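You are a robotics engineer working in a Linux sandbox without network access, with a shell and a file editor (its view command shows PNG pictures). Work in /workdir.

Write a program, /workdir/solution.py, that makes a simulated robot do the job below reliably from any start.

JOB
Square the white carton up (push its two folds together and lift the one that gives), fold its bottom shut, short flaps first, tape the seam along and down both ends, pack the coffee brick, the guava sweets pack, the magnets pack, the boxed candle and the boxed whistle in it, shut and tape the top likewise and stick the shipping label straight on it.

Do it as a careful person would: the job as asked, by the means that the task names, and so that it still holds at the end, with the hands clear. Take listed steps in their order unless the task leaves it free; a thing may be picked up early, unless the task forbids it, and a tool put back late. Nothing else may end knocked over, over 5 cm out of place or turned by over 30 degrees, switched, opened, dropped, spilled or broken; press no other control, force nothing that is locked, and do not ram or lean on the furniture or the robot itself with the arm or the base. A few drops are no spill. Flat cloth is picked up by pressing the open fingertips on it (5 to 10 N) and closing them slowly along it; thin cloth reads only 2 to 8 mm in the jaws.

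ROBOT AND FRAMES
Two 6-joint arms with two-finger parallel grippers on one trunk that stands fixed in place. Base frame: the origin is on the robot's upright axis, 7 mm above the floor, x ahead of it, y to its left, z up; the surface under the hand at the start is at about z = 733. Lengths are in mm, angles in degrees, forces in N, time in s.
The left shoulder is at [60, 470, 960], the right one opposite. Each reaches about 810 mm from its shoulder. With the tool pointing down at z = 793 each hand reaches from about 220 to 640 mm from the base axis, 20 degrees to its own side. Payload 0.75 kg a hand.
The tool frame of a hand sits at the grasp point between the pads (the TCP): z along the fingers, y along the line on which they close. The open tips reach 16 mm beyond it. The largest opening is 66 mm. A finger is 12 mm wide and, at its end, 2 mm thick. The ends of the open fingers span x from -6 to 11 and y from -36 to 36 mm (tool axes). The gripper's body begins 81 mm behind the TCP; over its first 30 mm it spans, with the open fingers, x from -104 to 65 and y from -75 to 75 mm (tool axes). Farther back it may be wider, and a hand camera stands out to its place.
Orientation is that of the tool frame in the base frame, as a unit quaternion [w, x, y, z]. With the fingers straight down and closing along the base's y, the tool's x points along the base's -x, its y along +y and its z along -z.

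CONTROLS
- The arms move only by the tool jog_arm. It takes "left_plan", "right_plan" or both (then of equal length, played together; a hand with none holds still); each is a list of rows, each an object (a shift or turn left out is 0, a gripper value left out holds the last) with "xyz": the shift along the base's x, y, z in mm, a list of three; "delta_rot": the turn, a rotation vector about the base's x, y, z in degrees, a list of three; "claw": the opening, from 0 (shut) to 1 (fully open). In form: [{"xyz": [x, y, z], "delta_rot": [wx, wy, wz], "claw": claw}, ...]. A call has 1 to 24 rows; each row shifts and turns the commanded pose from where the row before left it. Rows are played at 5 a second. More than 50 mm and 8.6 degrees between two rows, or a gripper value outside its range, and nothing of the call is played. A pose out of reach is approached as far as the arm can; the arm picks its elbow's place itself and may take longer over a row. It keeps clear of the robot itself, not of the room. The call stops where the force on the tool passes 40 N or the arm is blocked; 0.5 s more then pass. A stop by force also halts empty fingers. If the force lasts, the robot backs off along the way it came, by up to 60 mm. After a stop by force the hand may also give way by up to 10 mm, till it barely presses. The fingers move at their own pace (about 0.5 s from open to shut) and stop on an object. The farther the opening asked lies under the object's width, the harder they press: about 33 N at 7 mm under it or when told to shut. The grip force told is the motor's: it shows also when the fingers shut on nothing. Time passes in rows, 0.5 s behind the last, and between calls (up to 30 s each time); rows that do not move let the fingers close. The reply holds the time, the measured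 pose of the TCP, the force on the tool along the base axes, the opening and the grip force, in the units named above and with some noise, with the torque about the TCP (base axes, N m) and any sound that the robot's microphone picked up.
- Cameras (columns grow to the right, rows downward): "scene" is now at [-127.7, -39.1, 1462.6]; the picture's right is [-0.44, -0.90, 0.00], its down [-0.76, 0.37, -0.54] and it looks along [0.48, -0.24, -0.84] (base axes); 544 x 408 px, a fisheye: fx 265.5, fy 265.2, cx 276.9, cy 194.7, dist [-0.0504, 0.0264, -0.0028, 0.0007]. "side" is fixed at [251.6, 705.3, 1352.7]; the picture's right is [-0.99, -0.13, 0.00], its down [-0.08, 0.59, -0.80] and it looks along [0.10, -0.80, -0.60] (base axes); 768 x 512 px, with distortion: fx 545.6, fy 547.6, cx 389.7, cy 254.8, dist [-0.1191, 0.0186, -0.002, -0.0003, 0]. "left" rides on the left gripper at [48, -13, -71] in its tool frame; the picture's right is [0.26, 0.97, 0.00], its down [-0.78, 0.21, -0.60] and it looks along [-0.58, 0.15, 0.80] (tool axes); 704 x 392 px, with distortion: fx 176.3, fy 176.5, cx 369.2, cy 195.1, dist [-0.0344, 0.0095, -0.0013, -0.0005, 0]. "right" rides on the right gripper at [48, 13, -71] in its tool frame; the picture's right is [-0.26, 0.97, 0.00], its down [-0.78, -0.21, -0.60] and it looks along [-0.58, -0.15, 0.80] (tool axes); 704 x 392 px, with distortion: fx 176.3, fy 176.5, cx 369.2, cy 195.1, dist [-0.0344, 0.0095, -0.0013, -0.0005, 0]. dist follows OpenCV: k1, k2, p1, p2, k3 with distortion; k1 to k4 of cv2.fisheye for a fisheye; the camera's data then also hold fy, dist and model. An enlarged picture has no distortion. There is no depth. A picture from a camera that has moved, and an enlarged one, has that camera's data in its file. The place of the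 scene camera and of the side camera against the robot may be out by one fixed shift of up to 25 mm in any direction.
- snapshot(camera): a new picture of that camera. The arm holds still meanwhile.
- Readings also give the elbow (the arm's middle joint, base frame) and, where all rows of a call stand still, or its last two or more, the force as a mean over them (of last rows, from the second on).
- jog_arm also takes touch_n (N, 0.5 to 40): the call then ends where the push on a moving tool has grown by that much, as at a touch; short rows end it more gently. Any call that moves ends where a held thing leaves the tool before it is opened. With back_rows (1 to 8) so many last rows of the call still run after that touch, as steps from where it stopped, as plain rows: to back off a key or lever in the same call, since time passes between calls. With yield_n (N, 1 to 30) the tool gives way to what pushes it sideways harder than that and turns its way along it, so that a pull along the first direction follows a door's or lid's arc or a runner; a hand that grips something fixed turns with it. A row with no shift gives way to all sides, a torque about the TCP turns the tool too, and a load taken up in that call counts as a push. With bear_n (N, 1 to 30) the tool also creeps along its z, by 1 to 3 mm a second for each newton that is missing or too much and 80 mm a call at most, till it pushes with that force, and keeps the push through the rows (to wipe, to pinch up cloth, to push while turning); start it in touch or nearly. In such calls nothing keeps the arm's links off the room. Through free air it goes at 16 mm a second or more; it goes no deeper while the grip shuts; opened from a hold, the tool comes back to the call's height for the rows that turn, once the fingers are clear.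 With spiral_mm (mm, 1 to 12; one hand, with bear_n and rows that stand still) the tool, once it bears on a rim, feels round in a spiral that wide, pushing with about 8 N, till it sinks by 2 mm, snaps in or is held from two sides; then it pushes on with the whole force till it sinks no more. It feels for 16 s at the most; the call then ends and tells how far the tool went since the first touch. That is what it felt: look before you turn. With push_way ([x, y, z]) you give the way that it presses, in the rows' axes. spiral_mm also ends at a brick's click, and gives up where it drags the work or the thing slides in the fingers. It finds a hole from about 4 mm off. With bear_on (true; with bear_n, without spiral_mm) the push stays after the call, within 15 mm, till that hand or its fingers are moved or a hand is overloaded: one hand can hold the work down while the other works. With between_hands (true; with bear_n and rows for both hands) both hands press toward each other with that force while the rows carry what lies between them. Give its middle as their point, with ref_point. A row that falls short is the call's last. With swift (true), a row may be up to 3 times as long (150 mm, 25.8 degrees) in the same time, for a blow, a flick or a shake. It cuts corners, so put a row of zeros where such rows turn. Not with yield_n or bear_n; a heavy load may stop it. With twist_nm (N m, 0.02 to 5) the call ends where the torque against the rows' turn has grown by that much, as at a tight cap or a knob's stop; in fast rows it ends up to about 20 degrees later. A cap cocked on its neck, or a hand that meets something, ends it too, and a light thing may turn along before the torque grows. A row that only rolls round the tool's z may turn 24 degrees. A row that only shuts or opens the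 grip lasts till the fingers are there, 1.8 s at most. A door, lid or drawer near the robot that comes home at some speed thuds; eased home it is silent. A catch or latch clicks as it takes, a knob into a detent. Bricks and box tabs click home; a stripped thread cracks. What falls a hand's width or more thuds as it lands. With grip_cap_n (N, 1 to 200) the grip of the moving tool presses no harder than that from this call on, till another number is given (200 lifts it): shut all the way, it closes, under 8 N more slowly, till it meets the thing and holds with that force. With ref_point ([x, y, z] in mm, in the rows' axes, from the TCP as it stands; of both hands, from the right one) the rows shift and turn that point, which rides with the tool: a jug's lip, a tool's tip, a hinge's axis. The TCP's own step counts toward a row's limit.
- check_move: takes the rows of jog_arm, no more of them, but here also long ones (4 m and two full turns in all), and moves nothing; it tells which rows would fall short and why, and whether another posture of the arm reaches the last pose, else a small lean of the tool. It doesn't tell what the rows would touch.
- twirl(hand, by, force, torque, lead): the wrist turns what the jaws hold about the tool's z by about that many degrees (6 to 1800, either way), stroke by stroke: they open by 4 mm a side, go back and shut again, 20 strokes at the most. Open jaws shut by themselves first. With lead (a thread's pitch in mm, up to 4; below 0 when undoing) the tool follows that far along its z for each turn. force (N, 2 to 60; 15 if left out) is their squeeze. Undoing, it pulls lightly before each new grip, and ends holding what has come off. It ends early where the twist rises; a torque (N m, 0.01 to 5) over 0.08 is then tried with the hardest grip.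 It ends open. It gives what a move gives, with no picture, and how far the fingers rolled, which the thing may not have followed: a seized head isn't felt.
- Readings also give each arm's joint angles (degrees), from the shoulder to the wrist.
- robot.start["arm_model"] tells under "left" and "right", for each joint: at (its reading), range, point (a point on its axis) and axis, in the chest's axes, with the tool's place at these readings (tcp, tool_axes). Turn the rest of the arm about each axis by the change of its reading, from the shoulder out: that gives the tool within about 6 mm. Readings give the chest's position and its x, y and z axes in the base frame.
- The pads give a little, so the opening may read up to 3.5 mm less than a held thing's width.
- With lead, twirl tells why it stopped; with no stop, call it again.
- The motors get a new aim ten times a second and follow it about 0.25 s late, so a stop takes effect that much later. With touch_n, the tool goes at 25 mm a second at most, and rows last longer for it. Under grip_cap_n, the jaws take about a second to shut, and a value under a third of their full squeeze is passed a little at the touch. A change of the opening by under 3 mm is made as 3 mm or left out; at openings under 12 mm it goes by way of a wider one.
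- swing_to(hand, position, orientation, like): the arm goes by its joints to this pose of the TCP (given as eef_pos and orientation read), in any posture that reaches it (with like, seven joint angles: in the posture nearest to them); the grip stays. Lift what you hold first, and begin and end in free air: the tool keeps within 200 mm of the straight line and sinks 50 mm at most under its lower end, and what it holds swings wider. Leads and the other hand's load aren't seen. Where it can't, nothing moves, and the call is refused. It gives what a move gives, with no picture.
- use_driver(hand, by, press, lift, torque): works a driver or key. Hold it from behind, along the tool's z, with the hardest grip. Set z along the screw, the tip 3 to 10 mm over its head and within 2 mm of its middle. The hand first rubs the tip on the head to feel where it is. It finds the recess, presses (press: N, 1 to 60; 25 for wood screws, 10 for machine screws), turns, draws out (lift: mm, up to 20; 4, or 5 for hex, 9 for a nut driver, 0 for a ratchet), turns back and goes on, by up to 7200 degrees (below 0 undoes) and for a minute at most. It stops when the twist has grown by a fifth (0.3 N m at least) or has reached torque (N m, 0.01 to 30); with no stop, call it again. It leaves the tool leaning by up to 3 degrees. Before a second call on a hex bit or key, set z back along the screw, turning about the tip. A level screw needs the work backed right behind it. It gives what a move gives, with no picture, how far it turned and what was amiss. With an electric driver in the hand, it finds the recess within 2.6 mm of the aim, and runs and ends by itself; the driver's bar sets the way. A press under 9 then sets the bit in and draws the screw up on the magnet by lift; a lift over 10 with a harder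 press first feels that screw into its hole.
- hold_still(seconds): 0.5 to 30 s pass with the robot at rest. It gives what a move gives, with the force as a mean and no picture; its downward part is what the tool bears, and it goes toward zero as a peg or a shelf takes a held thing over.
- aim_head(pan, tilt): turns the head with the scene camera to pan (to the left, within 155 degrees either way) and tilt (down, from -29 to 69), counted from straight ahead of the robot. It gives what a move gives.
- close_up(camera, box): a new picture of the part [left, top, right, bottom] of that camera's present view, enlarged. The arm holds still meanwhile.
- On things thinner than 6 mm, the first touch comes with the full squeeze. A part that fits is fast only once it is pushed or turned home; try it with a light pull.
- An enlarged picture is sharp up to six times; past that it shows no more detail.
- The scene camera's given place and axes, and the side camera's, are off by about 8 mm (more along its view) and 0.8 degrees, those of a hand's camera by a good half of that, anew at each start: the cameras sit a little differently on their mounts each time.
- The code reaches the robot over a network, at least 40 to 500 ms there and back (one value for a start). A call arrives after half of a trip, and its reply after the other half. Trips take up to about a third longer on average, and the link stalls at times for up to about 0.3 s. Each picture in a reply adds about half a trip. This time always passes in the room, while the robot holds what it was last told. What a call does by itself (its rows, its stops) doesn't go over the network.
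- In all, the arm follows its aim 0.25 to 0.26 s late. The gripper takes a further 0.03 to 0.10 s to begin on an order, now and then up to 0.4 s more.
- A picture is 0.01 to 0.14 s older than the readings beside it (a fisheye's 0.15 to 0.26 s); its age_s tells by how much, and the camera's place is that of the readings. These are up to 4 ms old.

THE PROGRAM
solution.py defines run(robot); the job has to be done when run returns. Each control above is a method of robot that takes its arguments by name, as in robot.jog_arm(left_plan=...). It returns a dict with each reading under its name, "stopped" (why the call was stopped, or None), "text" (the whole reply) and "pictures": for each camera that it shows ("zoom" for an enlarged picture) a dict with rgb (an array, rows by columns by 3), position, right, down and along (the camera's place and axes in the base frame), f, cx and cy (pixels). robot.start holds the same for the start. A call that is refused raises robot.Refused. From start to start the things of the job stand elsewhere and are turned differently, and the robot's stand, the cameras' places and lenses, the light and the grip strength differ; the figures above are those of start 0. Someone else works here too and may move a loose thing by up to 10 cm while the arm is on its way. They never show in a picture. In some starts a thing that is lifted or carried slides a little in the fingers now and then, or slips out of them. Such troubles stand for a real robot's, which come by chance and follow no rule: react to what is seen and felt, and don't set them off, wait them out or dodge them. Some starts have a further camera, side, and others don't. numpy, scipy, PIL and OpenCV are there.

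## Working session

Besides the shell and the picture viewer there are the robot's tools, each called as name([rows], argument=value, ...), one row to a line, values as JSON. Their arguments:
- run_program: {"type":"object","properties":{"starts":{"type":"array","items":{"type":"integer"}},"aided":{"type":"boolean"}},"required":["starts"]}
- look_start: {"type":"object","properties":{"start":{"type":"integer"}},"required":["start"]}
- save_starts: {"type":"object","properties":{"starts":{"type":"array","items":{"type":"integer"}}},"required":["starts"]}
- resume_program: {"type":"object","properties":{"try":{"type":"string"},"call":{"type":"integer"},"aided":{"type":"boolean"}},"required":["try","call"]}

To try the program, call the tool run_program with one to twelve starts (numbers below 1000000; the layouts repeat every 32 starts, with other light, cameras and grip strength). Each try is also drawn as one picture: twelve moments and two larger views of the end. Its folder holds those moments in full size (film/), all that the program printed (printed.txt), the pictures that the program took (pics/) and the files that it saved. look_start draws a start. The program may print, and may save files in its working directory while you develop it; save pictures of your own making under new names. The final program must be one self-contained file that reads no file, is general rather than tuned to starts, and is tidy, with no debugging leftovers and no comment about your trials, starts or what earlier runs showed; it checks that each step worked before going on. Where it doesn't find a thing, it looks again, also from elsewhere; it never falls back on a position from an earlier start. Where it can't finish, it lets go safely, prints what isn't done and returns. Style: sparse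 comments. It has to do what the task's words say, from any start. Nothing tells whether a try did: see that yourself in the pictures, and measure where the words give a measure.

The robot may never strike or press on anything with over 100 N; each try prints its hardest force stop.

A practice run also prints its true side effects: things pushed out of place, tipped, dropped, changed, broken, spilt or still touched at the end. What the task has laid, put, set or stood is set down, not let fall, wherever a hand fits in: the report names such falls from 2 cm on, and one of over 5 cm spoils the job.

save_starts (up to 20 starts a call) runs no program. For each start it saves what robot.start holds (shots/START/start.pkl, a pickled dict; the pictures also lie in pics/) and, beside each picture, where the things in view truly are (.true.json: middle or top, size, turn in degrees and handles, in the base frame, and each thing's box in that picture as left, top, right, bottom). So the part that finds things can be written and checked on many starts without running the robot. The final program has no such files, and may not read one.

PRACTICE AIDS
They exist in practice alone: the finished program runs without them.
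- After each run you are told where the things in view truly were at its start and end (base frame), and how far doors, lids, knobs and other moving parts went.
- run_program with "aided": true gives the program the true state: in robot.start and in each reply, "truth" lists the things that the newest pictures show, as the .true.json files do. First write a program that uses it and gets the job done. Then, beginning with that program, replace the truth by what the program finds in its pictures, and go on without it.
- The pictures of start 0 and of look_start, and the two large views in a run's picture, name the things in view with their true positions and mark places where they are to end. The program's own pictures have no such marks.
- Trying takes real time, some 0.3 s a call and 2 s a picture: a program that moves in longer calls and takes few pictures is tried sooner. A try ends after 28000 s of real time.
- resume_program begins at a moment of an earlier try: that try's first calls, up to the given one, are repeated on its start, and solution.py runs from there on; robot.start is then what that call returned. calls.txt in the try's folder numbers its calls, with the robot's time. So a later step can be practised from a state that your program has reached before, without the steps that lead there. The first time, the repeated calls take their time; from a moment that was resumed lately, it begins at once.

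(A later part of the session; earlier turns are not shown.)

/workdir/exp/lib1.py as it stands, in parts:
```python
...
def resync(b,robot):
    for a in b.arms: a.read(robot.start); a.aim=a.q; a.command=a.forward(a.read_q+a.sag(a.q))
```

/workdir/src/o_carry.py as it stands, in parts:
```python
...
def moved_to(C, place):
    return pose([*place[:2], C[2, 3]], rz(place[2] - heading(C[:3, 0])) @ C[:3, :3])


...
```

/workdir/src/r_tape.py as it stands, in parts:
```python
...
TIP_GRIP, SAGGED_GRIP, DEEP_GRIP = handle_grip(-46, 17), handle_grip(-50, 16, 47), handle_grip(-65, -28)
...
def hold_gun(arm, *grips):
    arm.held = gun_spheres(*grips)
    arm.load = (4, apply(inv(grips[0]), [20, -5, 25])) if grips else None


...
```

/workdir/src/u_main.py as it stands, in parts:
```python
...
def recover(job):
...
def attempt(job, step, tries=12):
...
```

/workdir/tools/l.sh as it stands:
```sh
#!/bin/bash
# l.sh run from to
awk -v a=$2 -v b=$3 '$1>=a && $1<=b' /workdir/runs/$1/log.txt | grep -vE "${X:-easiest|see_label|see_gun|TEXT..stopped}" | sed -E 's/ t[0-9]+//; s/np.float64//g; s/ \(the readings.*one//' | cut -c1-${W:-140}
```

resume_program(try="128_start192", call=167, aided=true)

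```text
start 192: the program ran to its end; ended at 624 s after 126 calls; force stops 0; side effects: none; picture: runs/130_start192/film.png
truly, at the start (base frame, mm): white carton middle [329.0, -43.0, 741.0], turned -111.0 degrees; coffee brick middle [250.0, 196.0, 757.0], turned -95.0 degrees; white carton inside top [288.0, -27.0, 828.0], turned -111.0 degrees; guava sweets pack middle [334.0, 241.0, 754.0], turned -98.0 degrees; magnets pack middle [594.0, 80.0, 751.0], turned 8.0 degrees; boxed candle middle [519.0, 202.0, 758.0], turned 58.0 degrees; boxed whistle middle [550.0, -88.0, 756.0], turned -132.0 degrees; shipping label middle [621.0, -266.0, 815.0], turned -109.0 degrees; white carton back wall middle [269.0, -201.0, 751.0], turned to 178.0 degrees (shut 90.0, open 0.0); white carton back top flap middle [356.0, -235.0, 751.0], turned to 0.0 degrees (shut 90.0, open 0.0); white carton left wall middle [342.0, -10.0, 748.0], turned to 2.0 degrees (shut 90.0, open 0.0); white carton front top flap middle [417.0, -76.0, 741.0], turned to 0.0 degrees (shut 90.0, open 0.0); white carton left top flap middle [426.0, -42.0, 748.0], turned to 0.0 degrees (shut 90.0, open 0.0); white carton back bottom flap middle [181.0, -168.0, 751.0], turned to 0.0 degrees (shut 90.0, open 0.0); white carton front bottom flap middle [242.0, -9.0, 741.0], turned to 0.0 degrees (shut 90.0, open 0.0); white carton left bottom flap middle [258.0, 22.0, 748.0], turned to 0.0 degrees (shut 90.0, open 0.0)
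truly, at the end (base frame, mm): white carton middle [424.0, 26.0, 792.0], turned -84.0 degrees; coffee brick middle [318.0, 414.0, 757.0], turned 164.0 degrees; white carton inside top [337.0, 17.0, 747.0], turned -84.0 degrees; guava sweets pack middle [334.0, 241.0, 754.0], turned -98.0 degrees; magnets pack middle [594.0, 80.0, 751.0], turned 8.0 degrees; boxed candle middle [519.0, 202.0, 758.0], turned 58.0 degrees; boxed whistle middle [550.0, -88.0, 756.0], turned -132.0 degrees; shipping label middle [621.0, -266.0, 815.0], turned -109.0 degrees; white carton left wall middle [325.0, 135.0, 792.0], turned to 87.7 degrees (shut 90.0, open 0.0); white carton right wall middle [350.0, -108.0, 792.0], turned to 87.7 degrees (shut 90.0, open 0.0); white carton left top flap middle [325.0, 135.0, 882.0], turned to 0.0 degrees (shut 90.0, open 0.0); white carton right top flap middle [350.0, -108.0, 882.0], turned to -0.0 degrees (shut 90.0, open 0.0); white carton left bottom flap middle [331.0, 92.0, 745.0], turned to 89.9 degrees (shut 90.0, open 0.0); white carton right bottom flap middle [344.0, -65.0, 745.0], turned to 89.9 degrees (shut 90.0, open 0.0); white carton back wall middle [252.0, 1.0, 792.0], turned to 92.3 degrees (shut 90.0, open 0.0); white carton back top flap middle [252.0, 1.0, 886.0], turned to 1.2 degrees (shut 90.0, open 0.0)
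truly, parts that move: white carton back wall turns from 90 (shut) to 0 (open) degrees: 178 at the start, 86.2 to 178 on the way, 92.3 at the end; white carton back top flap turns from 90 (shut) to 0 (open) degrees: 0 at the start, -0.6 to 1.6 on the way, 1.2 at the end; white carton left wall turns from 90 (shut) to 0 (open) degrees: 2 at the start, 2 to 93.8 on the way, 87.7 at the end; white carton front top flap turns from 90 (shut) to 0 (open) degrees: 0 at the start, -0.1 to 1 on the way, 0.4 at the end; white carton left top flap turns from 90 (shut) to 0 (open) degrees: 0 at the start, 0 to 0 on the way, 0 at the end; white carton back bottom flap turns from 90 (shut) to 0 (open) degrees: 0 at the start, -1.5 to 90.3 on the way, 90.2 at the end; white carton front bottom flap turns from 90 (shut) to 0 (open) degrees: 0 at the start, -3 to 90.1 on the way, 89.9 at the end; white carton left bottom flap turns from 90 (shut) to 0 (open) degrees: 0 at the start, 0 to 92.9 on the way, 89.9 at the end
```

```bash
cd /workdir && grep -c TROUBLE runs/130_start192/log.txt; cat exp/e6.py; cat tools/build.py; grep -n "def resync" -A14 exp/lib1.py; cat exp/harness.py
```

```text
0
def main(robot,st):
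    b,job,k=st; resync(b,robot); hold_gun(b.right,TIP_GRIP); b.right.bends=(-1,); b.right.opening=0; b.left.opening=OPENING; recover(job)
    attempt(job,tape_seam,4); attempt(job,stick_label,2)
import os,sys,glob,base64,re
src='\n\n'.join(open(f).read() for f in sorted(glob.glob('/workdir/src/*.py')))
res='None'
if len(sys.argv)>2:
    f=sorted(glob.glob(f'/workdir/runs/{sys.argv[2]+("" if "start" in sys.argv[2] else "*")}/ck_{sys.argv[3]}_*.pkl'))[0]; n=int(re.findall(r'_(\d+).pkl',f)[0])
    res='(%r,%d)'%(base64.b64encode(open(f,'rb').read()).decode(),n); print('resume',f.split('/')[3],n,len(res))
out=src+open('/workdir/exp/harness.py').read()+open('/workdir/exp/lib1.py').read()+open(f'/workdir/exp/{sys.argv[1]}.py').read()+'\nDROP=[%s]'%os.environ.get('DROP','')+'\nTRIES=%s\nSTOP=%s\nRESUME='%(os.environ.get('TRIES',3),os.environ.get('STOP','len(STEPS)'))+res+'\n'
compile(out,'solution.py','exec'); open('/workdir/solution.py','w').write(out)
81:def resync(b,robot):
82-    for a in b.arms: a.read(robot.start); a.aim=a.q; a.command=a.forward(a.read_q+a.sag(a.q))


# ================= development harness
import pickle, io, base64, zlib, time, traceback, json
np.set_printoptions(precision=1,suppress=True,linewidth=220)
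_LOG=[]; _PICS=[]; _TRACE=[]
def ii(v): return '('+' '.join('%d'%round(x) for x in v)+')'
def _fmt(a):
    if isinstance(a,(float,np.floating)): return '%.2f'%a
    return str(a)
def log(*a): _LOG.append('%d t%.0f '%(SPY.n,SPY.t)+' '.join(map(_fmt,a)))
def gauged(t,G):
    t=dict(t)
    for k in('centre','pivot','handles'):
        if k in t: t[k]=apply(G,t[k]).round(1).tolist()
    if 'yaw' in t: t['yaw']=round(float(t['yaw']+heading(G[:3,0])),1)
    return t
def gauge(job):
    A=np.array([job.things[n][0][:3,3] for n in THINGS]+[job.label[:3,3],apply(job.gun,29*Z)]); B=np.array([SPY.T[n]['centre'] for n in [*THINGS,'shipping label','red tape gun']])
    a,b=A-A.mean(0),B-B.mean(0); M=rz(atan2(np.cross(b,a)[:,2].sum(),(a*b)[:,:2].sum())); G=pose(A.mean(0)-M@B.mean(0),M)
    SPY.T={k:gauged(t,G) for k,t in SPY.T.items()}; SPY.T['gauge']={'T':G}; log('gauge',G[:3,3],heading(M[:,0]),'worst',np.abs(apply(G,B)-A).max())
class Spy:
    def __init__(s,robot,n=0):
        s._r=robot; s.start=robot.start; s.Refused=robot.Refused; s.n=n; s.T={'right wall':{'now':2}}; s.fresh=set(); s.t=robot.start.get('time_s',0); s.note(robot.start)
    def note(s,r):
        if r.get('truth'): s.fresh={t['name'].replace('white carton ','') for t in r['truth']}
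        for t in r.get('truth') or []: s.T[t['name'].replace('white carton ','')]=gauged(t,s.T.get('gauge',{}).get('T',np.eye(4)))
    def __getattr__(s,k):
        if k.startswith('__'): raise AttributeError(k)
        def f(**kw):
            r=getattr(s._r,k)(**kw); s.n+=1; s.note(r); s.t=r.get('time_s',s.t); s.last=r
            _TRACE.append((s.n,k,{a:b for a,b in r.items() if a not in('pictures','text')},kw))
            if k not in('snapshot','close_up'):
                x=[l for l in r['text'].split('\n') if not l.startswith(('left_','right_','chest','head','time','left joints','right joints','stops so far'))]
                if x: log('TEXT',x)
            return r
        return f
class _P(pickle.Pickler):
    def persistent_id(s,o):
        if isinstance(o,Spy): return '@spy'
        if isinstance(o,(type,type(ii))) and globals().get(o.__name__) is o and o.__module__==__name__: return o.__name__
class _U(pickle.Unpickler):
    def persistent_load(s,n): return SPY if n=='@spy' else globals()[n]
def dumps(o):
    f=io.BytesIO(); _P(f).dump(o); return zlib.compress(f.getvalue(),3)
def loads(b): return _U(io.BytesIO(zlib.decompress(b))).load()
def checkpoint(name,state):
    SPY.hold_still(seconds=.5); slim(state[0]); state[1].overview=[]
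    open('ck_%s_%d.pkl'%(name,SPY.n),'wb').write(dumps((state,SPY.T))); log('CHECKPOINT',name,'real %.0f'%(time.time()-_T0))
def keep(name,*o): open('kp_%04d_%s.pkl'%(SPY.n,name),'wb').write(dumps((o,{k:SPY.T[k] for k in SPY.fresh})))
def shot(b,name,cam='side',at=None,size=300):
    if cam=='side':
        if at is None: rgb=SPY.snapshot(camera='side')['pictures']['side']['rgb']
        else:
            v=b.views['side']; uv=np.clip(v.project(box_corners([size*.6]*3)+at),0,[768,512])
            rgb=SPY.close_up(camera='side',box=[int(x) for x in np.r_[uv.min(0),uv.max(0)]])['pictures']['zoom']['rgb']
    else: rgb=(b.snapshot(cam) if at is None else b.close_up(cam,box_corners([size*.6]*3)+at)).rgb
    cv2.imwrite('v_%04d_%s.jpg'%(SPY.n,name),np.array(rgb,np.uint8)[...,::-1])
def angles():
    n=['right wall']+[a+' '+b+' flap' for b in('bottom','top') for a in('left','right','front','back')]
    v=['%d'%round(SPY.T[k]['now'])+('' if k in SPY.fresh else '?') if k in SPY.T else '-' for k in n]
    c=SPY.T.get('white carton',{})
    v[0]=next(('%.0f'%(SPY.T[k]['now'] if k!='back wall' else 180-SPY.T[k]['now']) for k in('right wall','left wall','back wall') if k in SPY.fresh),v[0])
    return 'W%s B[%s] T[%s] at %s y%s t%s%s'%(v[0],' '.join(v[1:5]),' '.join(v[5:]),c.get('centre'),c.get('yaw'),c.get('tilt'),'' if 'white carton' in SPY.fresh else '?')
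def run(robot):
    global SPY,_T0
    _T0=time.time(); SPY=Spy(robot,RESUME[1] if RESUME else 0); state=None
    if RESUME:
        state,T=loads(base64.b64decode(RESUME[0])); SPY.T={**T,**SPY.T}
    try: main(SPY,state)
    except Exception as e: log('GAVE UP',repr(e)[:150],where(e)); print(repr(e)[:80])
    log('END real %.0f'%(time.time()-_T0))
    open('log.txt','w').write('\n'.join(_LOG)+'\n'); pickle.dump(_TRACE,open('trace.pkl','wb'))
def where(e): return '>'.join(x.name+':'+str(x.lineno) for x in traceback.extract_tb(e.__traceback__)[1:] if x.name not in('check','play','<genexpr>','f','seek'))
def err(a): return offset(a.target,a.pose)
def slim(b):
    for v in b.views.values(): v.rgb=np.zeros_like(v.rgb); v.data=dict(v.data,rgb=v.rgb)
def tframe():
    """carton frame from truth: x=left, y=back, z=top"""
    T={k:SPY.T[k] for k in (SPY.fresh if sum('wall' in k or 'flap' in k for k in SPY.fresh)>3 else SPY.T)}; A,B=[],[]
    w=next((T[k]['now'] if k!='back wall' else 180-T[k]['now'] for k in('right wall','left wall','back wall') if k in T),SPY.T['right wall']['now'])
    mid={'left':vec(122,0,0),'right':vec(-122,0,0),'back':vec(-85*cos(w),1.7+85*sin(w),0),'front':vec(85*cos(w),-1.7-85*sin(w),0)}
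    for n,m in mid.items():
        k=n+' wall' if n!='front' else 'white carton'; h=46.6 if n in('left','right') else 50.6
        if 'centre' in T.get(k,()): A.append(m); B.append(T[k]['centre'])
        for e,s in(('top',1),('bottom',-1)):
            if f'{n} {e} flap' in T: A.append(m+s*h*Z); B.append(T[f'{n} {e} flap']['pivot'])
    A,B=np.array(A),np.array(B); Rm=Rotation.align_vectors(B-B.mean(0),A-A.mean(0))[0].as_matrix()
    return pose(B.mean(0)-Rm@A.mean(0),Rm)
def report(b,t):
    C=tframe(); log(t,angles().split(' at')[0],ii(C[:3,3]),'h%.0f z%s'%(heading(C[:3,0]),ii(np.degrees(np.arcsin(C[2,:3])))),'e',ii(err(b.left)[:3]),ii(err(b.right)[:3]),'F',ii(b.left.force),ii(b.right.force))
def kframe():
    C=tframe(); h=heading(C[:3,0]); return pose(C[:3,3],rz(135+wrap(h-135,180)))
def worst(arm,joints,B,w):
    if not B: return ''
    g=np.stack([gaps(*arm_spheres(arm,joints,w),[x]) for x in B],1); i=np.unravel_index(g.argmin(),g.shape)
    return 'gap %.0f at %d/%d box%s sph%d'%(g.min(),i[0],len(joints),ii(B[i[1]][1]),i[2]) if g.min()<10 else ''
def last_trouble():
    import sys; e=sys.exc_info()[1]; return (e if isinstance(e,Failed) else 'BUG '+repr(e)),where(e)
```

```bash
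cd /workdir && cat > exp/e7.py <<'E'
def main(robot,st):
    b,job,k=st; resync(b,robot); hold_gun(b.right,DEEP_GRIP); b.right.bends=(-1,); b.right.opening=0; b.left.opening=0
    job.carton=moved_to(job.carton,(376,-161,110)); job.upper=np.full(4,89.); recover(job)
    attempt(job,tape_seam,4); attempt(job,turn_over,2)
E
python3 tools/build.py e7 128_start192 fold1
```

```text
resume 128_start192 167 29936
```

resume_program(try="128_start192", call=253, aided=true)

```text
start 192: the program ran to its end; ended at 783 s after 177 calls; force stops 0; side effects: none; picture: runs/131_start192/film.png
truly, at the start (base frame, mm): white carton middle [329.0, -43.0, 741.0], turned -111.0 degrees; coffee brick middle [250.0, 196.0, 757.0], turned -95.0 degrees; white carton inside top [288.0, -27.0, 828.0], turned -111.0 degrees; guava sweets pack middle [334.0, 241.0, 754.0], turned -98.0 degrees; magnets pack middle [594.0, 80.0, 751.0], turned 8.0 degrees; boxed candle middle [519.0, 202.0, 758.0], turned 58.0 degrees; boxed whistle middle [550.0, -88.0, 756.0], turned -132.0 degrees; shipping label middle [621.0, -266.0, 815.0], turned -109.0 degrees; white carton back wall middle [269.0, -201.0, 751.0], turned to 178.0 degrees (shut 90.0, open 0.0); white carton back top flap middle [356.0, -235.0, 751.0], turned to 0.0 degrees (shut 90.0, open 0.0); white carton left wall middle [342.0, -10.0, 748.0], turned to 2.0 degrees (shut 90.0, open 0.0); white carton front top flap middle [417.0, -76.0, 741.0], turned to 0.0 degrees (shut 90.0, open 0.0); white carton left top flap middle [426.0, -42.0, 748.0], turned to 0.0 degrees (shut 90.0, open 0.0); white carton back bottom flap middle [181.0, -168.0, 751.0], turned to 0.0 degrees (shut 90.0, open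 0.0); white carton front bottom flap middle [242.0, -9.0, 741.0], turned to 0.0 degrees (shut 90.0, open 0.0); white carton left bottom flap middle [258.0, 22.0, 748.0], turned to 0.0 degrees (shut 90.0, open 0.0)
truly, at the end (base frame, mm): white carton middle [421.0, 25.0, 792.0], turned -85.0 degrees; coffee brick middle [318.0, 414.0, 757.0], turned 164.0 degrees; white carton inside top [335.0, 17.0, 747.0], turned -85.0 degrees; guava sweets pack middle [334.0, 241.0, 754.0], turned -98.0 degrees; magnets pack middle [594.0, 80.0, 751.0], turned 8.0 degrees; boxed candle middle [519.0, 202.0, 758.0], turned 58.0 degrees; boxed whistle middle [550.0, -88.0, 756.0], turned -132.0 degrees; shipping label middle [621.0, -266.0, 815.0], turned -109.0 degrees; white carton left wall middle [323.0, 135.0, 792.0], turned to 87.7 degrees (shut 90.0, open 0.0); white carton right wall middle [346.0, -107.0, 792.0], turned to 87.7 degrees (shut 90.0, open 0.0); white carton right top flap middle [346.0, -107.0, 882.0], turned to 0.0 degrees (shut 90.0, open 0.0); white carton left top flap middle [323.0, 135.0, 882.0], turned to 0.3 degrees (shut 90.0, open 0.0); white carton left bottom flap middle [329.0, 92.0, 745.0], turned to 89.9 degrees (shut 90.0, open 0.0); white carton right bottom flap middle [341.0, -65.0, 745.0], turned to 89.9 degrees (shut 90.0, open 0.0); white carton back wall middle [249.0, 3.0, 792.0], turned to 92.3 degrees (shut 90.0, open 0.0); white carton back top flap middle [249.0, 3.0, 886.0], turned to -0.1 degrees (shut 90.0, open 0.0)
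truly, parts that move: white carton back wall turns from 90 (shut) to 0 (open) degrees: 178 at the start, 92.3 to 178 on the way, 92.3 at the end; white carton back top flap turns from 90 (shut) to 0 (open) degrees: 0 at the start, -0.2 to 1.5 on the way, -0.1 at the end; white carton left wall turns from 90 (shut) to 0 (open) degrees: 2 at the start, 2 to 87.7 on the way, 87.7 at the end; white carton front top flap turns from 90 (shut) to 0 (open) degrees: 0 at the start, 0 to 0.5 on the way, 0.5 at the end; white carton left top flap turns from 90 (shut) to 0 (open) degrees: 0 at the start, 0 to 0.3 on the way, 0.3 at the end; white carton back bottom flap turns from 90 (shut) to 0 (open) degrees: 0 at the start, 0 to 90.3 on the way, 90.2 at the end; white carton front bottom flap turns from 90 (shut) to 0 (open) degrees: 0 at the start, 0 to 90.3 on the way, 90.2 at the end; white carton left bottom flap turns from 90 (shut) to 0 (open) degrees: 0 at the start, 0 to 90 on the way, 89.9 at the end
```

```bash
cd /workdir && W=170 X='easiest|see_label|see_gun|see_thing|aim ' bash tools/l.sh 131_start192 0 800 | tail -40; TRIES=7 python3 tools/build.py full
```

```text
171 see_carton 50/65 at (377 -162 109) err (2 1 0 1) skew 4 (89 89 89 89) W88 B[90 90 90 90] T[0 0? 0? 2?]
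173 see_carton 49/65 at (378 -162 109) err (3 1 0 1) skew 4 (89 89 88 90) W88 B[90 90 90 90] T[0 0? 0? 2?]
235 see_carton 62/90 at (377 -162 110) err (2 0 0 2) skew 4 (89 88 88 90) W88 B[90 90 90 90] T[0? 0? 0? 2?]
243 see_carton 56/113! FAILED
243 TROUBLE the carton is not to be seen tape_seam:2738>lay_tape:2226>press_seam:2192>see_carton:1431
247 see_carton 53/72 at (370 -162 110) err (0 1 0 1) skew 5 (89 89 89 89) W88 B[90 90 90 90] T[0 0? 0? 2?]
249 see_carton 59/81 at (370 -162 110) err (0 1 0 1) skew 5 (89 89 89 90) W88 B[90? 90 90 90] T[0? 0? 0? 2?]
271 see_carton 59/89 at (371 -163 110) err (1 1 0 2) skew 4 (89 88 89 91) W88 B[90 90 90 90] T[0? 0? 0? 2?]
276 see_carton 72/115 at (374 -164 110) err (2 0 0 1) skew 4 (89 89 89 90) W88 B[90 90 90 90] T[0 0? 0? 2?]
276 SLID (9 -24 2) 9.10
280 see_held_gun 89/101 roller err (1 0 -5) slid (-6 -3 2 -3 3 -1) 12.50
282 TEXT ['heard: rip, rip']
283 TEXT ['heard: rip']
286 see_held_gun 82/100 roller err (3 -3 -6) slid (-2 -3 -2 -2 1 -1) 12.50
288 TEXT ['heard: rip']
289 TEXT ['heard: rip, rip']
294 TEXT ['heard: rip, rip, rip']
299 TEXT ['heard: rip']
300 TEXT ['heard: rip']
302 TEXT ['heard: snap']
315 see_carton 58/92 at (370 -159 111) err (-1 1 0 1) skew 5 (89 89 89 91) W88 B[90 90 90 90] T[0 0? 0? 0?]
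318 tape (28 30 33 35 36 38 38 38 38 39 40 40 0 0 38 37) (21 27 27 28 28 26 25 25 28 31 21 25 0 0 48 47) (36 36 33 33 32 31 30 29 28 25 0 0 47 48 0 0)
325 see_carton 78/103 at (370 -160 110) err (-1 1 0 1) skew 4 (90 90 90 90) W88 B[90 90 90 90] T[0 0? 0? 0?]
333 see_carton 65/82 at (335 17 98) err (1 0 0 0) skew 3 (90 90 90 90) W88 B[90 90 90? 90] T[0 0 0? 0?]
335 see_carton 70/90 at (336 17 98) err (1 0 0 0) skew 3 (90 90 90 90) W88 B[90 90 90? 90?] T[0 0 0? 0]
344 see_carton 68/78 at (343 16 95) err (3 -1 0 0) skew -3 (0 -1 2 2) W88 B[90 90 90? 90?] T[0 0 0? 0]
344 END real 370
```

run_program(starts=[204,205,206,207,208,209,210,211,212,213,214,215], aided=true)

```text
start 204: the program ran to its end; ended at 1958 s after 891 calls; force stops 0; side effects: none; picture: runs/132_start204/film.png
truly, at the start (base frame, mm): white carton middle [340.0, -211.0, 735.0], turned -110.0 degrees; coffee brick middle [266.0, 66.0, 752.0], turned -103.0 degrees; white carton inside top [298.0, -196.0, 822.0], turned -110.0 degrees; guava sweets pack middle [370.0, 64.0, 749.0], turned 152.0 degrees; magnets pack middle [504.0, 181.0, 746.0], turned -166.0 degrees; boxed candle middle [518.0, 39.0, 753.0], turned 136.0 degrees; boxed whistle middle [536.0, -272.0, 751.0], turned -9.0 degrees; shipping label middle [441.0, -425.0, 809.0], turned -114.0 degrees; white carton left wall middle [352.0, -178.0, 742.0], turned to 2.0 degrees (shut 90.0, open 0.0); white carton left bottom flap middle [268.0, -147.0, 742.0], turned to 0.0 degrees (shut 90.0, open 0.0); white carton back wall middle [282.0, -371.0, 745.0], turned to 178.0 degrees (shut 90.0, open 0.0); white carton left top flap middle [437.0, -209.0, 742.0], turned to 0.0 degrees (shut 90.0, open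 0.0); white carton front top flap middle [429.0, -243.0, 735.0], turned to 0.0 degrees (shut 90.0, open 0.0); white carton front bottom flap middle [252.0, -179.0, 735.0], turned to 0.0 degrees (shut 90.0, open 0.0); white carton back top flap middle [371.0, -403.0, 745.0], turned to 0.0 degrees (shut 90.0, open 0.0); white carton back bottom flap middle [194.0, -339.0, 745.0], turned to 0.0 degrees (shut 90.0, open 0.0)
truly, at the end (base frame, mm): white carton middle [453.0, -45.0, 786.0], turned -68.0 degrees; coffee brick middle [384.0, -12.0, 759.0], turned 113.0 degrees; white carton inside top [373.0, -77.0, 741.0], turned -68.0 degrees; guava sweets pack middle [420.0, -115.0, 756.0], turned 112.0 degrees; magnets pack middle [391.0, -13.0, 789.0], turned 112.0 degrees; boxed candle middle [314.0, -51.0, 760.0], turned -67.0 degrees; boxed whistle middle [352.0, -132.0, 758.0], turned 112.0 degrees; shipping label middle [338.0, -97.0, 839.0], turned 22.0 degrees; label feeder middle [464.0, -436.0, 771.0], turned -113.0 degrees; red tape gun middle [299.0, -643.0, 763.0], turned 11.0 degrees; white carton right top flap middle [401.0, -154.0, 833.0], turned to 89.9 degrees (shut 90.0, open 0.0); white carton right wall middle [419.0, -193.0, 786.0], turned to 87.7 degrees (shut 90.0, open 0.0)
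truly, parts that move: white carton left wall turns from 90 (shut) to 0 (open) degrees: 2 at the start, 2 to 97.1 on the way, 87.7 at the end; white carton left bottom flap turns from 90 (shut) to 0 (open) degrees: 0 at the start, 0 to 93.4 on the way, 89.7 at the end; white carton back wall turns from 90 (shut) to 0 (open) degrees: 178 at the start, 82.9 to 178 on the way, 92.3 at the end; white carton left top flap turns from 90 (shut) to 0 (open) degrees: 0 at the start, 0 to 94.8 on the way, 89.9 at the end; white carton front top flap turns from 90 (shut) to 0 (open) degrees: 0 at the start, -2.3 to 90.3 on the way, 90.1 at the end; white carton front bottom flap turns from 90 (shut) to 0 (open) degrees: 0 at the start, -2.1 to 90.3 on the way, 90 at the end; white carton back top flap turns from 90 (shut) to 0 (open) degrees: 0 at the start, -0.1 to 90.3 on the way, 90.2 at the end; white carton back bottom flap turns from 90 (shut) to 0 (open) degrees: 0 at the start, -1 to 90.3 on the way, 90 at the end

start 205: the program ran to its end; ended at 1735 s after 767 calls; force stops 2, the hardest at 44 N; side effects: none; picture: runs/132_start205/film.png
truly, at the start (base frame, mm): white carton middle [338.0, 54.0, 748.0], turned -94.0 degrees; coffee brick middle [377.0, 244.0, 764.0], turned -154.0 degrees; white carton inside top [294.0, 57.0, 835.0], turned -94.0 degrees; guava sweets pack middle [368.0, 372.0, 761.0], turned -53.0 degrees; magnets pack middle [590.0, 253.0, 758.0], turned -165.0 degrees; boxed candle middle [551.0, 155.0, 765.0], turned 152.0 degrees; boxed whistle middle [566.0, 63.0, 763.0], turned -109.0 degrees; shipping label middle [537.0, -185.0, 821.0], turned -94.0 degrees; white carton back wall middle [327.0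, -115.0, 758.0], turned to 178.0 degrees (shut 90.0, open 0.0); white carton back top flap middle [420.0, -122.0, 758.0], turned to 0.0 degrees (shut 90.0, open 0.0); white carton left wall middle [341.0, 89.0, 755.0], turned to 2.0 degrees (shut 90.0, open 0.0); white carton front top flap middle [432.0, 48.0, 748.0], turned to 0.0 degrees (shut 90.0, open 0.0); white carton left top flap middle [431.0, 83.0, 755.0], turned to 0.0 degrees (shut 90.0, open 0.0); white carton back bottom flap middle [233.0, -109.0, 758.0], turned to 0.0 degrees (shut 90.0, open 0.0); white carton front bottom flap middle [245.0, 61.0, 748.0], turned to 0.0 degrees (shut 90.0, open 0.0); white carton left bottom flap middle [251.0, 95.0, 755.0], turned to 0.0 degrees (shut 90.0, open 0.0)
truly, at the end (base frame, mm): white carton middle [416.0, 33.0, 799.0], turned -77.0 degrees; coffee brick middle [354.0, 82.0, 771.0], turned 106.0 degrees; white carton inside top [332.0, 14.0, 754.0], turned -77.0 degrees; guava sweets pack middle [388.0, -25.0, 768.0], turned -73.0 degrees; magnets pack middle [351.0, 79.0, 801.0], turned -74.0 degrees; boxed candle middle [280.0, 60.0, 772.0], turned -80.0 degrees; boxed whistle middle [314.0, -33.0, 770.0], turned 113.0 degrees; shipping label middle [297.0, 1.0, 851.0], turned 12.0 degrees; red tape gun middle [352.0, -375.0, 775.0], turned 7.0 degrees
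truly, parts that move: white carton back wall turns from 90 (shut) to 0 (open) degrees: 178 at the start, 83 to 178 on the way, 91.4 at the end; white carton back top flap turns from 90 (shut) to 0 (open) degrees: 0 at the start, 0 to 90.3 on the way, 90.2 at the end; white carton left wall turns from 90 (shut) to 0 (open) degrees: 2 at the start, 2 to 97 on the way, 88.6 at the end; white carton front top flap turns from 90 (shut) to 0 (open) degrees: 0 at the start, -2.3 to 90.3 on the way, 90.2 at the end; white carton left top flap turns from 90 (shut) to 0 (open) degrees: 0 at the start, 0 to 95.6 on the way, 89.9 at the end; white carton back bottom flap turns from 90 (shut) to 0 (open) degrees: 0 at the start, -1.1 to 90.3 on the way, 90 at the end; white carton front bottom flap turns from 90 (shut) to 0 (open) degrees: 0 at the start, -1.9 to 90.2 on the way, 90 at the end; white carton left bottom flap turns from 90 (shut) to 0 (open) degrees: 0 at the start, 0 to 93.2 on the way, 89.7 at the end

start 206: the program ran to its end; ended at 1333 s after 699 calls; force stops 0; side effects: none; picture: runs/132_start206/film.png
truly, at the start (base frame, mm): coffee brick middle [288.0, 119.0, 766.0], turned -52.0 degrees; white carton inside top [312.0, -91.0, 836.0], turned -71.0 degrees; guava sweets pack middle [642.0, 125.0, 763.0], turned -77.0 degrees; magnets pack middle [502.0, 127.0, 760.0], turned -2.0 degrees; boxed candle middle [611.0, -129.0, 767.0], turned 23.0 degrees; boxed whistle middle [548.0, 39.0, 765.0], turned -99.0 degrees; shipping label middle [739.0, -249.0, 823.0], turned -99.0 degrees; white carton back wall middle [409.0, -238.0, 759.0], turned to 178.0 degrees (shut 90.0, open 0.0); white carton back bottom flap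 middle [320.0, -268.0, 759.0], turned to 0.0 degrees (shut 90.0, open 0.0); white carton right wall middle [420.0, -272.0, 753.0], turned to 2.0 degrees (shut 90.0, open 0.0); white carton right bottom flap middle [335.0, -300.0, 753.0], turned to -0.0 degrees (shut 90.0, open 0.0); white carton back top flap middle [498.0, -208.0, 759.0], turned to 0.0 degrees (shut 90.0, open 0.0); white carton right top flap middle [505.0, -243.0, 753.0], turned to -0.0 degrees (shut 90.0, open 0.0); white carton front bottom flap middle [266.0, -107.0, 750.0], turned to 0.0 degrees (shut 90.0, open 0.0); white carton left wall middle [343.0, -44.0, 757.0], turned to 2.0 degrees (shut 90.0, open 0.0); white carton left bottom flap middle [258.0, -72.0, 757.0], turned to 0.0 degrees (shut 90.0, open 0.0)
truly, at the end (base frame, mm): white carton middle [474.0, -56.0, 800.0], turned -73.0 degrees; coffee brick middle [417.0, -14.0, 773.0], turned -70.0 degrees; white carton inside top [391.0, -81.0, 756.0], turned -73.0 degrees; guava sweets pack middle [445.0, -126.0, 770.0], turned -74.0 degrees; magnets pack middle [427.0, -11.0, 803.0], turned 116.0 degrees; boxed candle middle [353.0, -46.0, 774.0], turned 131.0 degrees; boxed whistle middle [362.0, -138.0, 772.0], turned -61.0 degrees; shipping label middle [355.0, -99.0, 853.0], turned 17.0 degrees; red tape gun middle [560.0, -526.0, 777.0], turned 21.0 degrees; white carton right top flap middle [413.0, -160.0, 847.0], turned to 90.0 degrees (shut 90.0, open 0.0); white carton right wall middle [427.0, -201.0, 800.0], turned to 87.7 degrees (shut 90.0, open 0.0)
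truly, parts that move: white carton back wall turns from 90 (shut) to 0 (open) degrees: 178 at the start, 83.7 to 178 on the way, 92.3 at the end; white carton back bottom flap turns from 90 (shut) to 0 (open) degrees: 0 at the start, -1 to 90.3 on the way, 90 at the end; white carton right wall turns from 90 (shut) to 0 (open) degrees: 2 at the start, 2 to 96.3 on the way, 87.7 at the end; white carton right bottom flap turns from 90 (shut) to 0 (open) degrees: -0 at the start, -0 to 125.7 on the way, 89.7 at the end; white carton back top flap turns from 90 (shut) to 0 (open) degrees: 0 at the start, -4.1 to 90.3 on the way, 90.2 at the end; white carton right top flap turns from 90 (shut) to 0 (open) degrees: -0 at the start, -3.9 to 122.8 on the way, 90 at the end; white carton front bottom flap turns from 90 (shut) to 0 (open) degrees: 0 at the start, -2.4 to 90.3 on the way, 90 at the end; white carton left wall turns from 90 (shut) to 0 (open) degrees: 2 at the start, 2 to 96.3 on the way, 87.7 at the end

start 207: the program ran to its end; ended at 1323 s after 661 calls; force stops 0; side effects: none; picture: runs/132_start207/film.png
truly, at the start (base frame, mm): white carton middle [365.0, -4.0, 751.0], turned -88.0 degrees; coffee brick middle [278.0, 235.0, 767.0], turned -87.0 degrees; white carton inside top [320.0, -6.0, 837.0], turned -88.0 degrees; guava sweets pack middle [496.0, 278.0, 764.0], turned -152.0 degrees; magnets pack middle [368.0, 198.0, 761.0], turned 140.0 degrees; boxed candle middle [555.0, 167.0, 768.0], turned -136.0 degrees; boxed whistle middle [571.0, -3.0, 766.0], turned 55.0 degrees; shipping label middle [630.0, -228.0, 824.0], turned -113.0 degrees; white carton back wall middle [372.0, -173.0, 760.0], turned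 to 178.0 degrees (shut 90.0, open 0.0); white carton back bottom flap middle [278.0, -178.0, 760.0], turned to 0.0 degrees (shut 90.0, open 0.0); white carton back top flap middle [466.0, -169.0, 760.0], turned to 0.0 degrees (shut 90.0, open 0.0); white carton front bottom flap middle [271.0, -8.0, 751.0], turned to 0.0 degrees (shut 90.0, open 0.0); white carton left wall middle [363.0, 31.0, 757.0], turned to 2.0 degrees (shut 90.0, open 0.0); white carton left bottom flap middle [273.0, 27.0, 757.0], turned to 0.0 degrees (shut 90.0, open 0.0); white carton front top flap middle [458.0, 0.0, 751.0], turned to 0.0 degrees (shut 90.0, open 0.0); white carton left top flap middle [453.0, 35.0, 757.0], turned to 0.0 degrees (shut 90.0, open 0.0)
truly, at the end (base frame, mm): white carton middle [444.0, 41.0, 801.0], turned -72.0 degrees; coffee brick middle [379.0, 76.0, 774.0], turned 108.0 degrees; white carton inside top [361.0, 15.0, 757.0], turned -72.0 degrees; guava sweets pack middle [416.0, -31.0, 771.0], turned -75.0 degrees; magnets pack middle [379.0, 72.0, 804.0], turned 109.0 degrees; boxed candle middle [310.0, 52.0, 775.0], turned -75.0 degrees; boxed whistle middle [341.0, -39.0, 773.0], turned -67.0 degrees; shipping label middle [328.0, -2.0, 854.0], turned 18.0 degrees; red tape gun middle [521.0, -462.0, 778.0], turned 18.0 degrees
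truly, parts that move: white carton back wall turns from 90 (shut) to 0 (open) degrees: 178 at the start, 84.6 to 178 on the way, 92.3 at the end; white carton back bottom flap turns from 90 (shut) to 0 (open) degrees: 0 at the start, -1.1 to 90.3 on the way, 90 at the end; white carton back top flap turns from 90 (shut) to 0 (open) degrees: 0 at the start, -0.2 to 90.3 on the way, 90.2 at the end; white carton front bottom flap turns from 90 (shut) to 0 (open) degrees: 0 at the start, -2.3 to 90.3 on the way, 90 at the end; white carton left wall turns from 90 (shut) to 0 (open) degrees: 2 at the start, 2 to 95.4 on the way, 87.7 at the end; white carton left bottom flap turns from 90 (shut) to 0 (open) degrees: 0 at the start, 0 to 94.2 on the way, 89.7 at the end; white carton front top flap turns from 90 (shut) to 0 (open) degrees: 0 at the start, -1.7 to 90.3 on the way, 90.2 at the end; white carton left top flap turns from 90 (shut) to 0 (open) degrees: 0 at the start, -0.1 to 95.4 on the way, 90 at the end

start 208: the program ran to its end; ended at 1369 s after 746 calls; force stops 0; side effects: none; picture: runs/132_start208/film.png
truly, at the start (base frame, mm): white carton middle [341.0, -99.0, 734.0], turned -87.0 degrees; coffee brick middle [310.0, 150.0, 750.0], turned -72.0 degrees; white carton inside top [296.0, -101.0, 821.0], turned -87.0 degrees; guava sweets pack middle [436.0, 184.0, 747.0], turned 82.0 degrees; magnets pack middle [523.0, 99.0, 744.0], turned 13.0 degrees; boxed candle middle [581.0, 212.0, 751.0], turned 126.0 degrees; boxed whistle middle [611.0, -53.0, 749.0], turned -38.0 degrees; shipping label middle [570.0, -402.0, 808.0], turned -97.0 degrees; white carton back top flap middle [442.0, -264.0, 744.0],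 turned to 0.0 degrees (shut 90.0, open 0.0); white carton back wall middle [349.0, -269.0, 744.0], turned to 178.0 degrees (shut 90.0, open 0.0); white carton front top flap middle [435.0, -95.0, 734.0], turned to 0.0 degrees (shut 90.0, open 0.0); white carton back bottom flap middle [255.0, -273.0, 744.0], turned to 0.0 degrees (shut 90.0, open 0.0); label feeder middle [596.0, -405.0, 770.0], turned -97.0 degrees; white carton left top flap middle [429.0, -60.0, 741.0], turned to 0.0 degrees (shut 90.0, open 0.0); white carton left wall middle [339.0, -64.0, 741.0], turned to 2.0 degrees (shut 90.0, open 0.0); white carton left bottom flap middle [249.0, -68.0, 741.0], turned to 0.0 degrees (shut 90.0, open 0.0)
truly, at the end (base frame, mm): white carton middle [452.0, -45.0, 785.0], turned -71.0 degrees; coffee brick middle [385.0, -11.0, 757.0], turned -70.0 degrees; white carton inside top [370.0, -74.0, 740.0], turned -71.0 degrees; guava sweets pack middle [417.0, -118.0, 754.0], turned 107.0 degrees; magnets pack middle [385.0, -13.0, 787.0], turned -70.0 degrees; boxed candle middle [319.0, -37.0, 758.0], turned -71.0 degrees; boxed whistle middle [350.0, -127.0, 756.0], turned 117.0 degrees; shipping label middle [335.0, -90.0, 837.0], turned 20.0 degrees; red tape gun middle [463.0, -566.0, 761.0], turned 4.0 degrees; white carton right top flap middle [395.0, -151.0, 832.0], turned to 90.0 degrees (shut 90.0, open 0.0); white carton right wall middle [411.0, -192.0, 785.0], turned to 87.9 degrees (shut 90.0, open 0.0)
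truly, parts that move: white carton back top flap turns from 90 (shut) to 0 (open) degrees: 0 at the start, 0 to 90.3 on the way, 90.2 at the end; white carton back wall turns from 90 (shut) to 0 (open) degrees: 178 at the start, 82.5 to 178 on the way, 92.1 at the end; white carton front top flap turns from 90 (shut) to 0 (open) degrees: 0 at the start, -2.8 to 90.3 on the way, 90.2 at the end; white carton back bottom flap turns from 90 (shut) to 0 (open) degrees: 0 at the start, -1.4 to 90.3 on the way, 90 at the end; white carton left top flap turns from 90 (shut) to 0 (open) degrees: 0 at the start, -1.7 to 94.8 on the way, 89.9 at the end; white carton left wall turns from 90 (shut) to 0 (open) degrees: 2 at the start, 2 to 97.5 on the way, 87.9 at the end; white carton left bottom flap turns from 90 (shut) to 0 (open) degrees: 0 at the start, 0 to 92.9 on the way, 89.7 at the end; white carton front bottom flap turns from 90 (shut) to 0 (open) degrees: 0 at the start, -2.3 to 90.3 on the way, 90 at the end

start 209: the program ran to its end; ended at 1361 s after 719 calls; force stops 0; side effects: none; picture: runs/132_start209/film.png
truly, at the start (base frame, mm): white carton middle [360.0, 6.0, 746.0], turned -86.0 degrees; coffee brick middle [354.0, 302.0, 762.0], turned -94.0 degrees; white carton inside top [315.0, 3.0, 832.0], turned -86.0 degrees; guava sweets pack middle [429.0, 219.0, 759.0], turned -113.0 degrees; magnets pack middle [564.0, 157.0, 756.0], turned 87.0 degrees; boxed candle middle [565.0, 302.0, 763.0], turned -95.0 degrees; boxed whistle middle [592.0, 27.0, 761.0], turned 121.0 degrees; shipping label middle [558.0, -275.0, 819.0], turned -82.0 degrees; white carton back wall middle [370.0, -164.0, 755.0], turned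 to 178.0 degrees (shut 90.0, open 0.0); white carton back top flap middle [464.0, -158.0, 755.0], turned to 0.0 degrees (shut 90.0, open 0.0); white carton back bottom flap middle [277.0, -170.0, 755.0], turned to 0.0 degrees (shut 90.0, open 0.0); white carton front top flap middle [453.0, 11.0, 746.0], turned to 0.0 degrees (shut 90.0, open 0.0); white carton left wall middle [358.0, 41.0, 753.0], turned to 2.0 degrees (shut 90.0, open 0.0); white carton left top flap middle [447.0, 46.0, 753.0], turned to 0.0 degrees (shut 90.0, open 0.0); white carton front bottom flap middle [266.0, 0.0, 746.0], turned to 0.0 degrees (shut 90.0, open 0.0); label feeder middle [584.0, -272.0, 781.0], turned -82.0 degrees
truly, at the end (base frame, mm): white carton middle [431.0, -54.0, 796.0], turned -74.0 degrees; coffee brick middle [367.0, -17.0, 769.0], turned 106.0 degrees; white carton inside top [347.0, -78.0, 752.0], turned -74.0 degrees; guava sweets pack middle [400.0, -125.0, 766.0], turned -75.0 degrees; magnets pack middle [368.0, -18.0, 799.0], turned -75.0 degrees; boxed candle middle [298.0, -37.0, 770.0], turned -75.0 degrees; boxed whistle middle [324.0, -126.0, 768.0], turned 114.0 degrees; shipping label middle [313.0, -93.0, 849.0], turned 16.0 degrees; red tape gun middle [376.0, -465.0, 773.0], turned 6.0 degrees; white carton right top flap middle [369.0, -156.0, 843.0], turned to 90.0 degrees (shut 90.0, open 0.0); white carton right wall middle [382.0, -197.0, 796.0], turned to 88.6 degrees (shut 90.0, open 0.0)
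truly, parts that move: white carton back wall turns from 90 (shut) to 0 (open) degrees: 178 at the start, 83 to 178 on the way, 91.4 at the end; white carton back top flap turns from 90 (shut) to 0 (open) degrees: 0 at the start, -0.1 to 90.3 on the way, 90.2 at the end; white carton back bottom flap turns from 90 (shut) to 0 (open) degrees: 0 at the start, -1.1 to 90.3 on the way, 90 at the end; white carton front top flap turns from 90 (shut) to 0 (open) degrees: 0 at the start, -2.3 to 90.3 on the way, 90.2 at the end; white carton left wall turns from 90 (shut) to 0 (open) degrees: 2 at the start, 2 to 97 on the way, 88.6 at the end; white carton left top flap turns from 90 (shut) to 0 (open) degrees: 0 at the start, 0 to 90.6 on the way, 90 at the end; white carton front bottom flap turns from 90 (shut) to 0 (open) degrees: 0 at the start, -2.1 to 90.3 on the way, 90 at the end; white carton left bottom flap turns from 90 (shut) to 0 (open) degrees: 0 at the start, 0 to 92.4 on the way, 89.7 at the end

start 210: the program ran to its end; ended at 1151 s after 592 calls; force stops 0; side effects: none; picture: runs/132_start210/film.png
truly, at the start (base frame, mm): white carton middle [383.0, 28.0, 733.0], turned -105.0 degrees; coffee brick middle [281.0, 229.0, 749.0], turned -75.0 degrees; white carton inside top [339.0, 40.0, 820.0], turned -105.0 degrees; guava sweets pack middle [390.0, 253.0, 746.0], turned -36.0 degrees; magnets pack middle [561.0, 367.0, 743.0], turned -166.0 degrees; boxed candle middle [491.0, 234.0, 750.0], turned 93.0 degrees; boxed whistle middle [606.0, 98.0, 748.0], turned -35.0 degrees; shipping label middle [595.0, -158.0, 807.0], turned -94.0 degrees; white carton back wall middle [339.0, -136.0, 743.0], turned to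 178.0 degrees (shut 90.0, open 0.0); white carton back bottom flap middle [248.0, -112.0, 743.0], turned to 0.0 degrees (shut 90.0, open 0.0); white carton back top flap middle [429.0, -160.0, 743.0], turned to 0.0 degrees (shut 90.0, open 0.0); white carton left wall middle [392.0, 62.0, 740.0], turned to 2.0 degrees (shut 90.0, open 0.0); white carton front bottom flap middle [292.0, 52.0, 733.0], turned to 0.0 degrees (shut 90.0, open 0.0); white carton front top flap middle [473.0, 4.0, 733.0], turned to 0.0 degrees (shut 90.0, open 0.0); white carton left bottom flap middle [305.0, 85.0, 740.0], turned to 0.0 degrees (shut 90.0, open 0.0); white carton left top flap middle [478.0, 39.0, 740.0], turned to 0.0 degrees (shut 90.0, open 0.0)
truly, at the end (base frame, mm): white carton middle [446.0, 72.0, 784.0], turned -66.0 degrees; coffee brick middle [376.0, 100.0, 757.0], turned 115.0 degrees; white carton inside top [367.0, 37.0, 739.0], turned -66.0 degrees; guava sweets pack middle [423.0, -2.0, 754.0], turned 114.0 degrees; magnets pack middle [377.0, 98.0, 787.0], turned -67.0 degrees; boxed candle middle [312.0, 72.0, 758.0], turned -65.0 degrees; boxed whistle middle [349.0, -14.0, 755.0], turned -62.0 degrees; shipping label middle [336.0, 18.0, 836.0], turned 24.0 degrees; red tape gun middle [494.0, -441.0, 760.0], turned -4.0 degrees
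truly, parts that move: white carton back wall turns from 90 (shut) to 0 (open) degrees: 178 at the start, 84.9 to 178 on the way, 92.3 at the end; white carton back bottom flap turns from 90 (shut) to 0 (open) degrees: 0 at the start, -1.1 to 90.3 on the way, 90 at the end; white carton back top flap turns from 90 (shut) to 0 (open) degrees: 0 at the start, -0.7 to 90.3 on the way, 90.2 at the end; white carton left wall turns from 90 (shut) to 0 (open) degrees: 2 at the start, 2 to 95.2 on the way, 87.7 at the end; white carton front bottom flap turns from 90 (shut) to 0 (open) degrees: 0 at the start, -2.8 to 90.3 on the way, 90 at the end; white carton front top flap turns from 90 (shut) to 0 (open) degrees: 0 at the start, -2.3 to 90.3 on the way, 90.2 at the end; white carton left bottom flap turns from 90 (shut) to 0 (open) degrees: 0 at the start, 0 to 95.8 on the way, 89.7 at the end; white carton left top flap turns from 90 (shut) to 0 (open) degrees: 0 at the start, -0.9 to 94.3 on the way, 89.9 at the end

start 211: the program ran to its end; ended at 1178 s after 593 calls; force stops 0; side effects: none; picture: runs/132_start211/film.png
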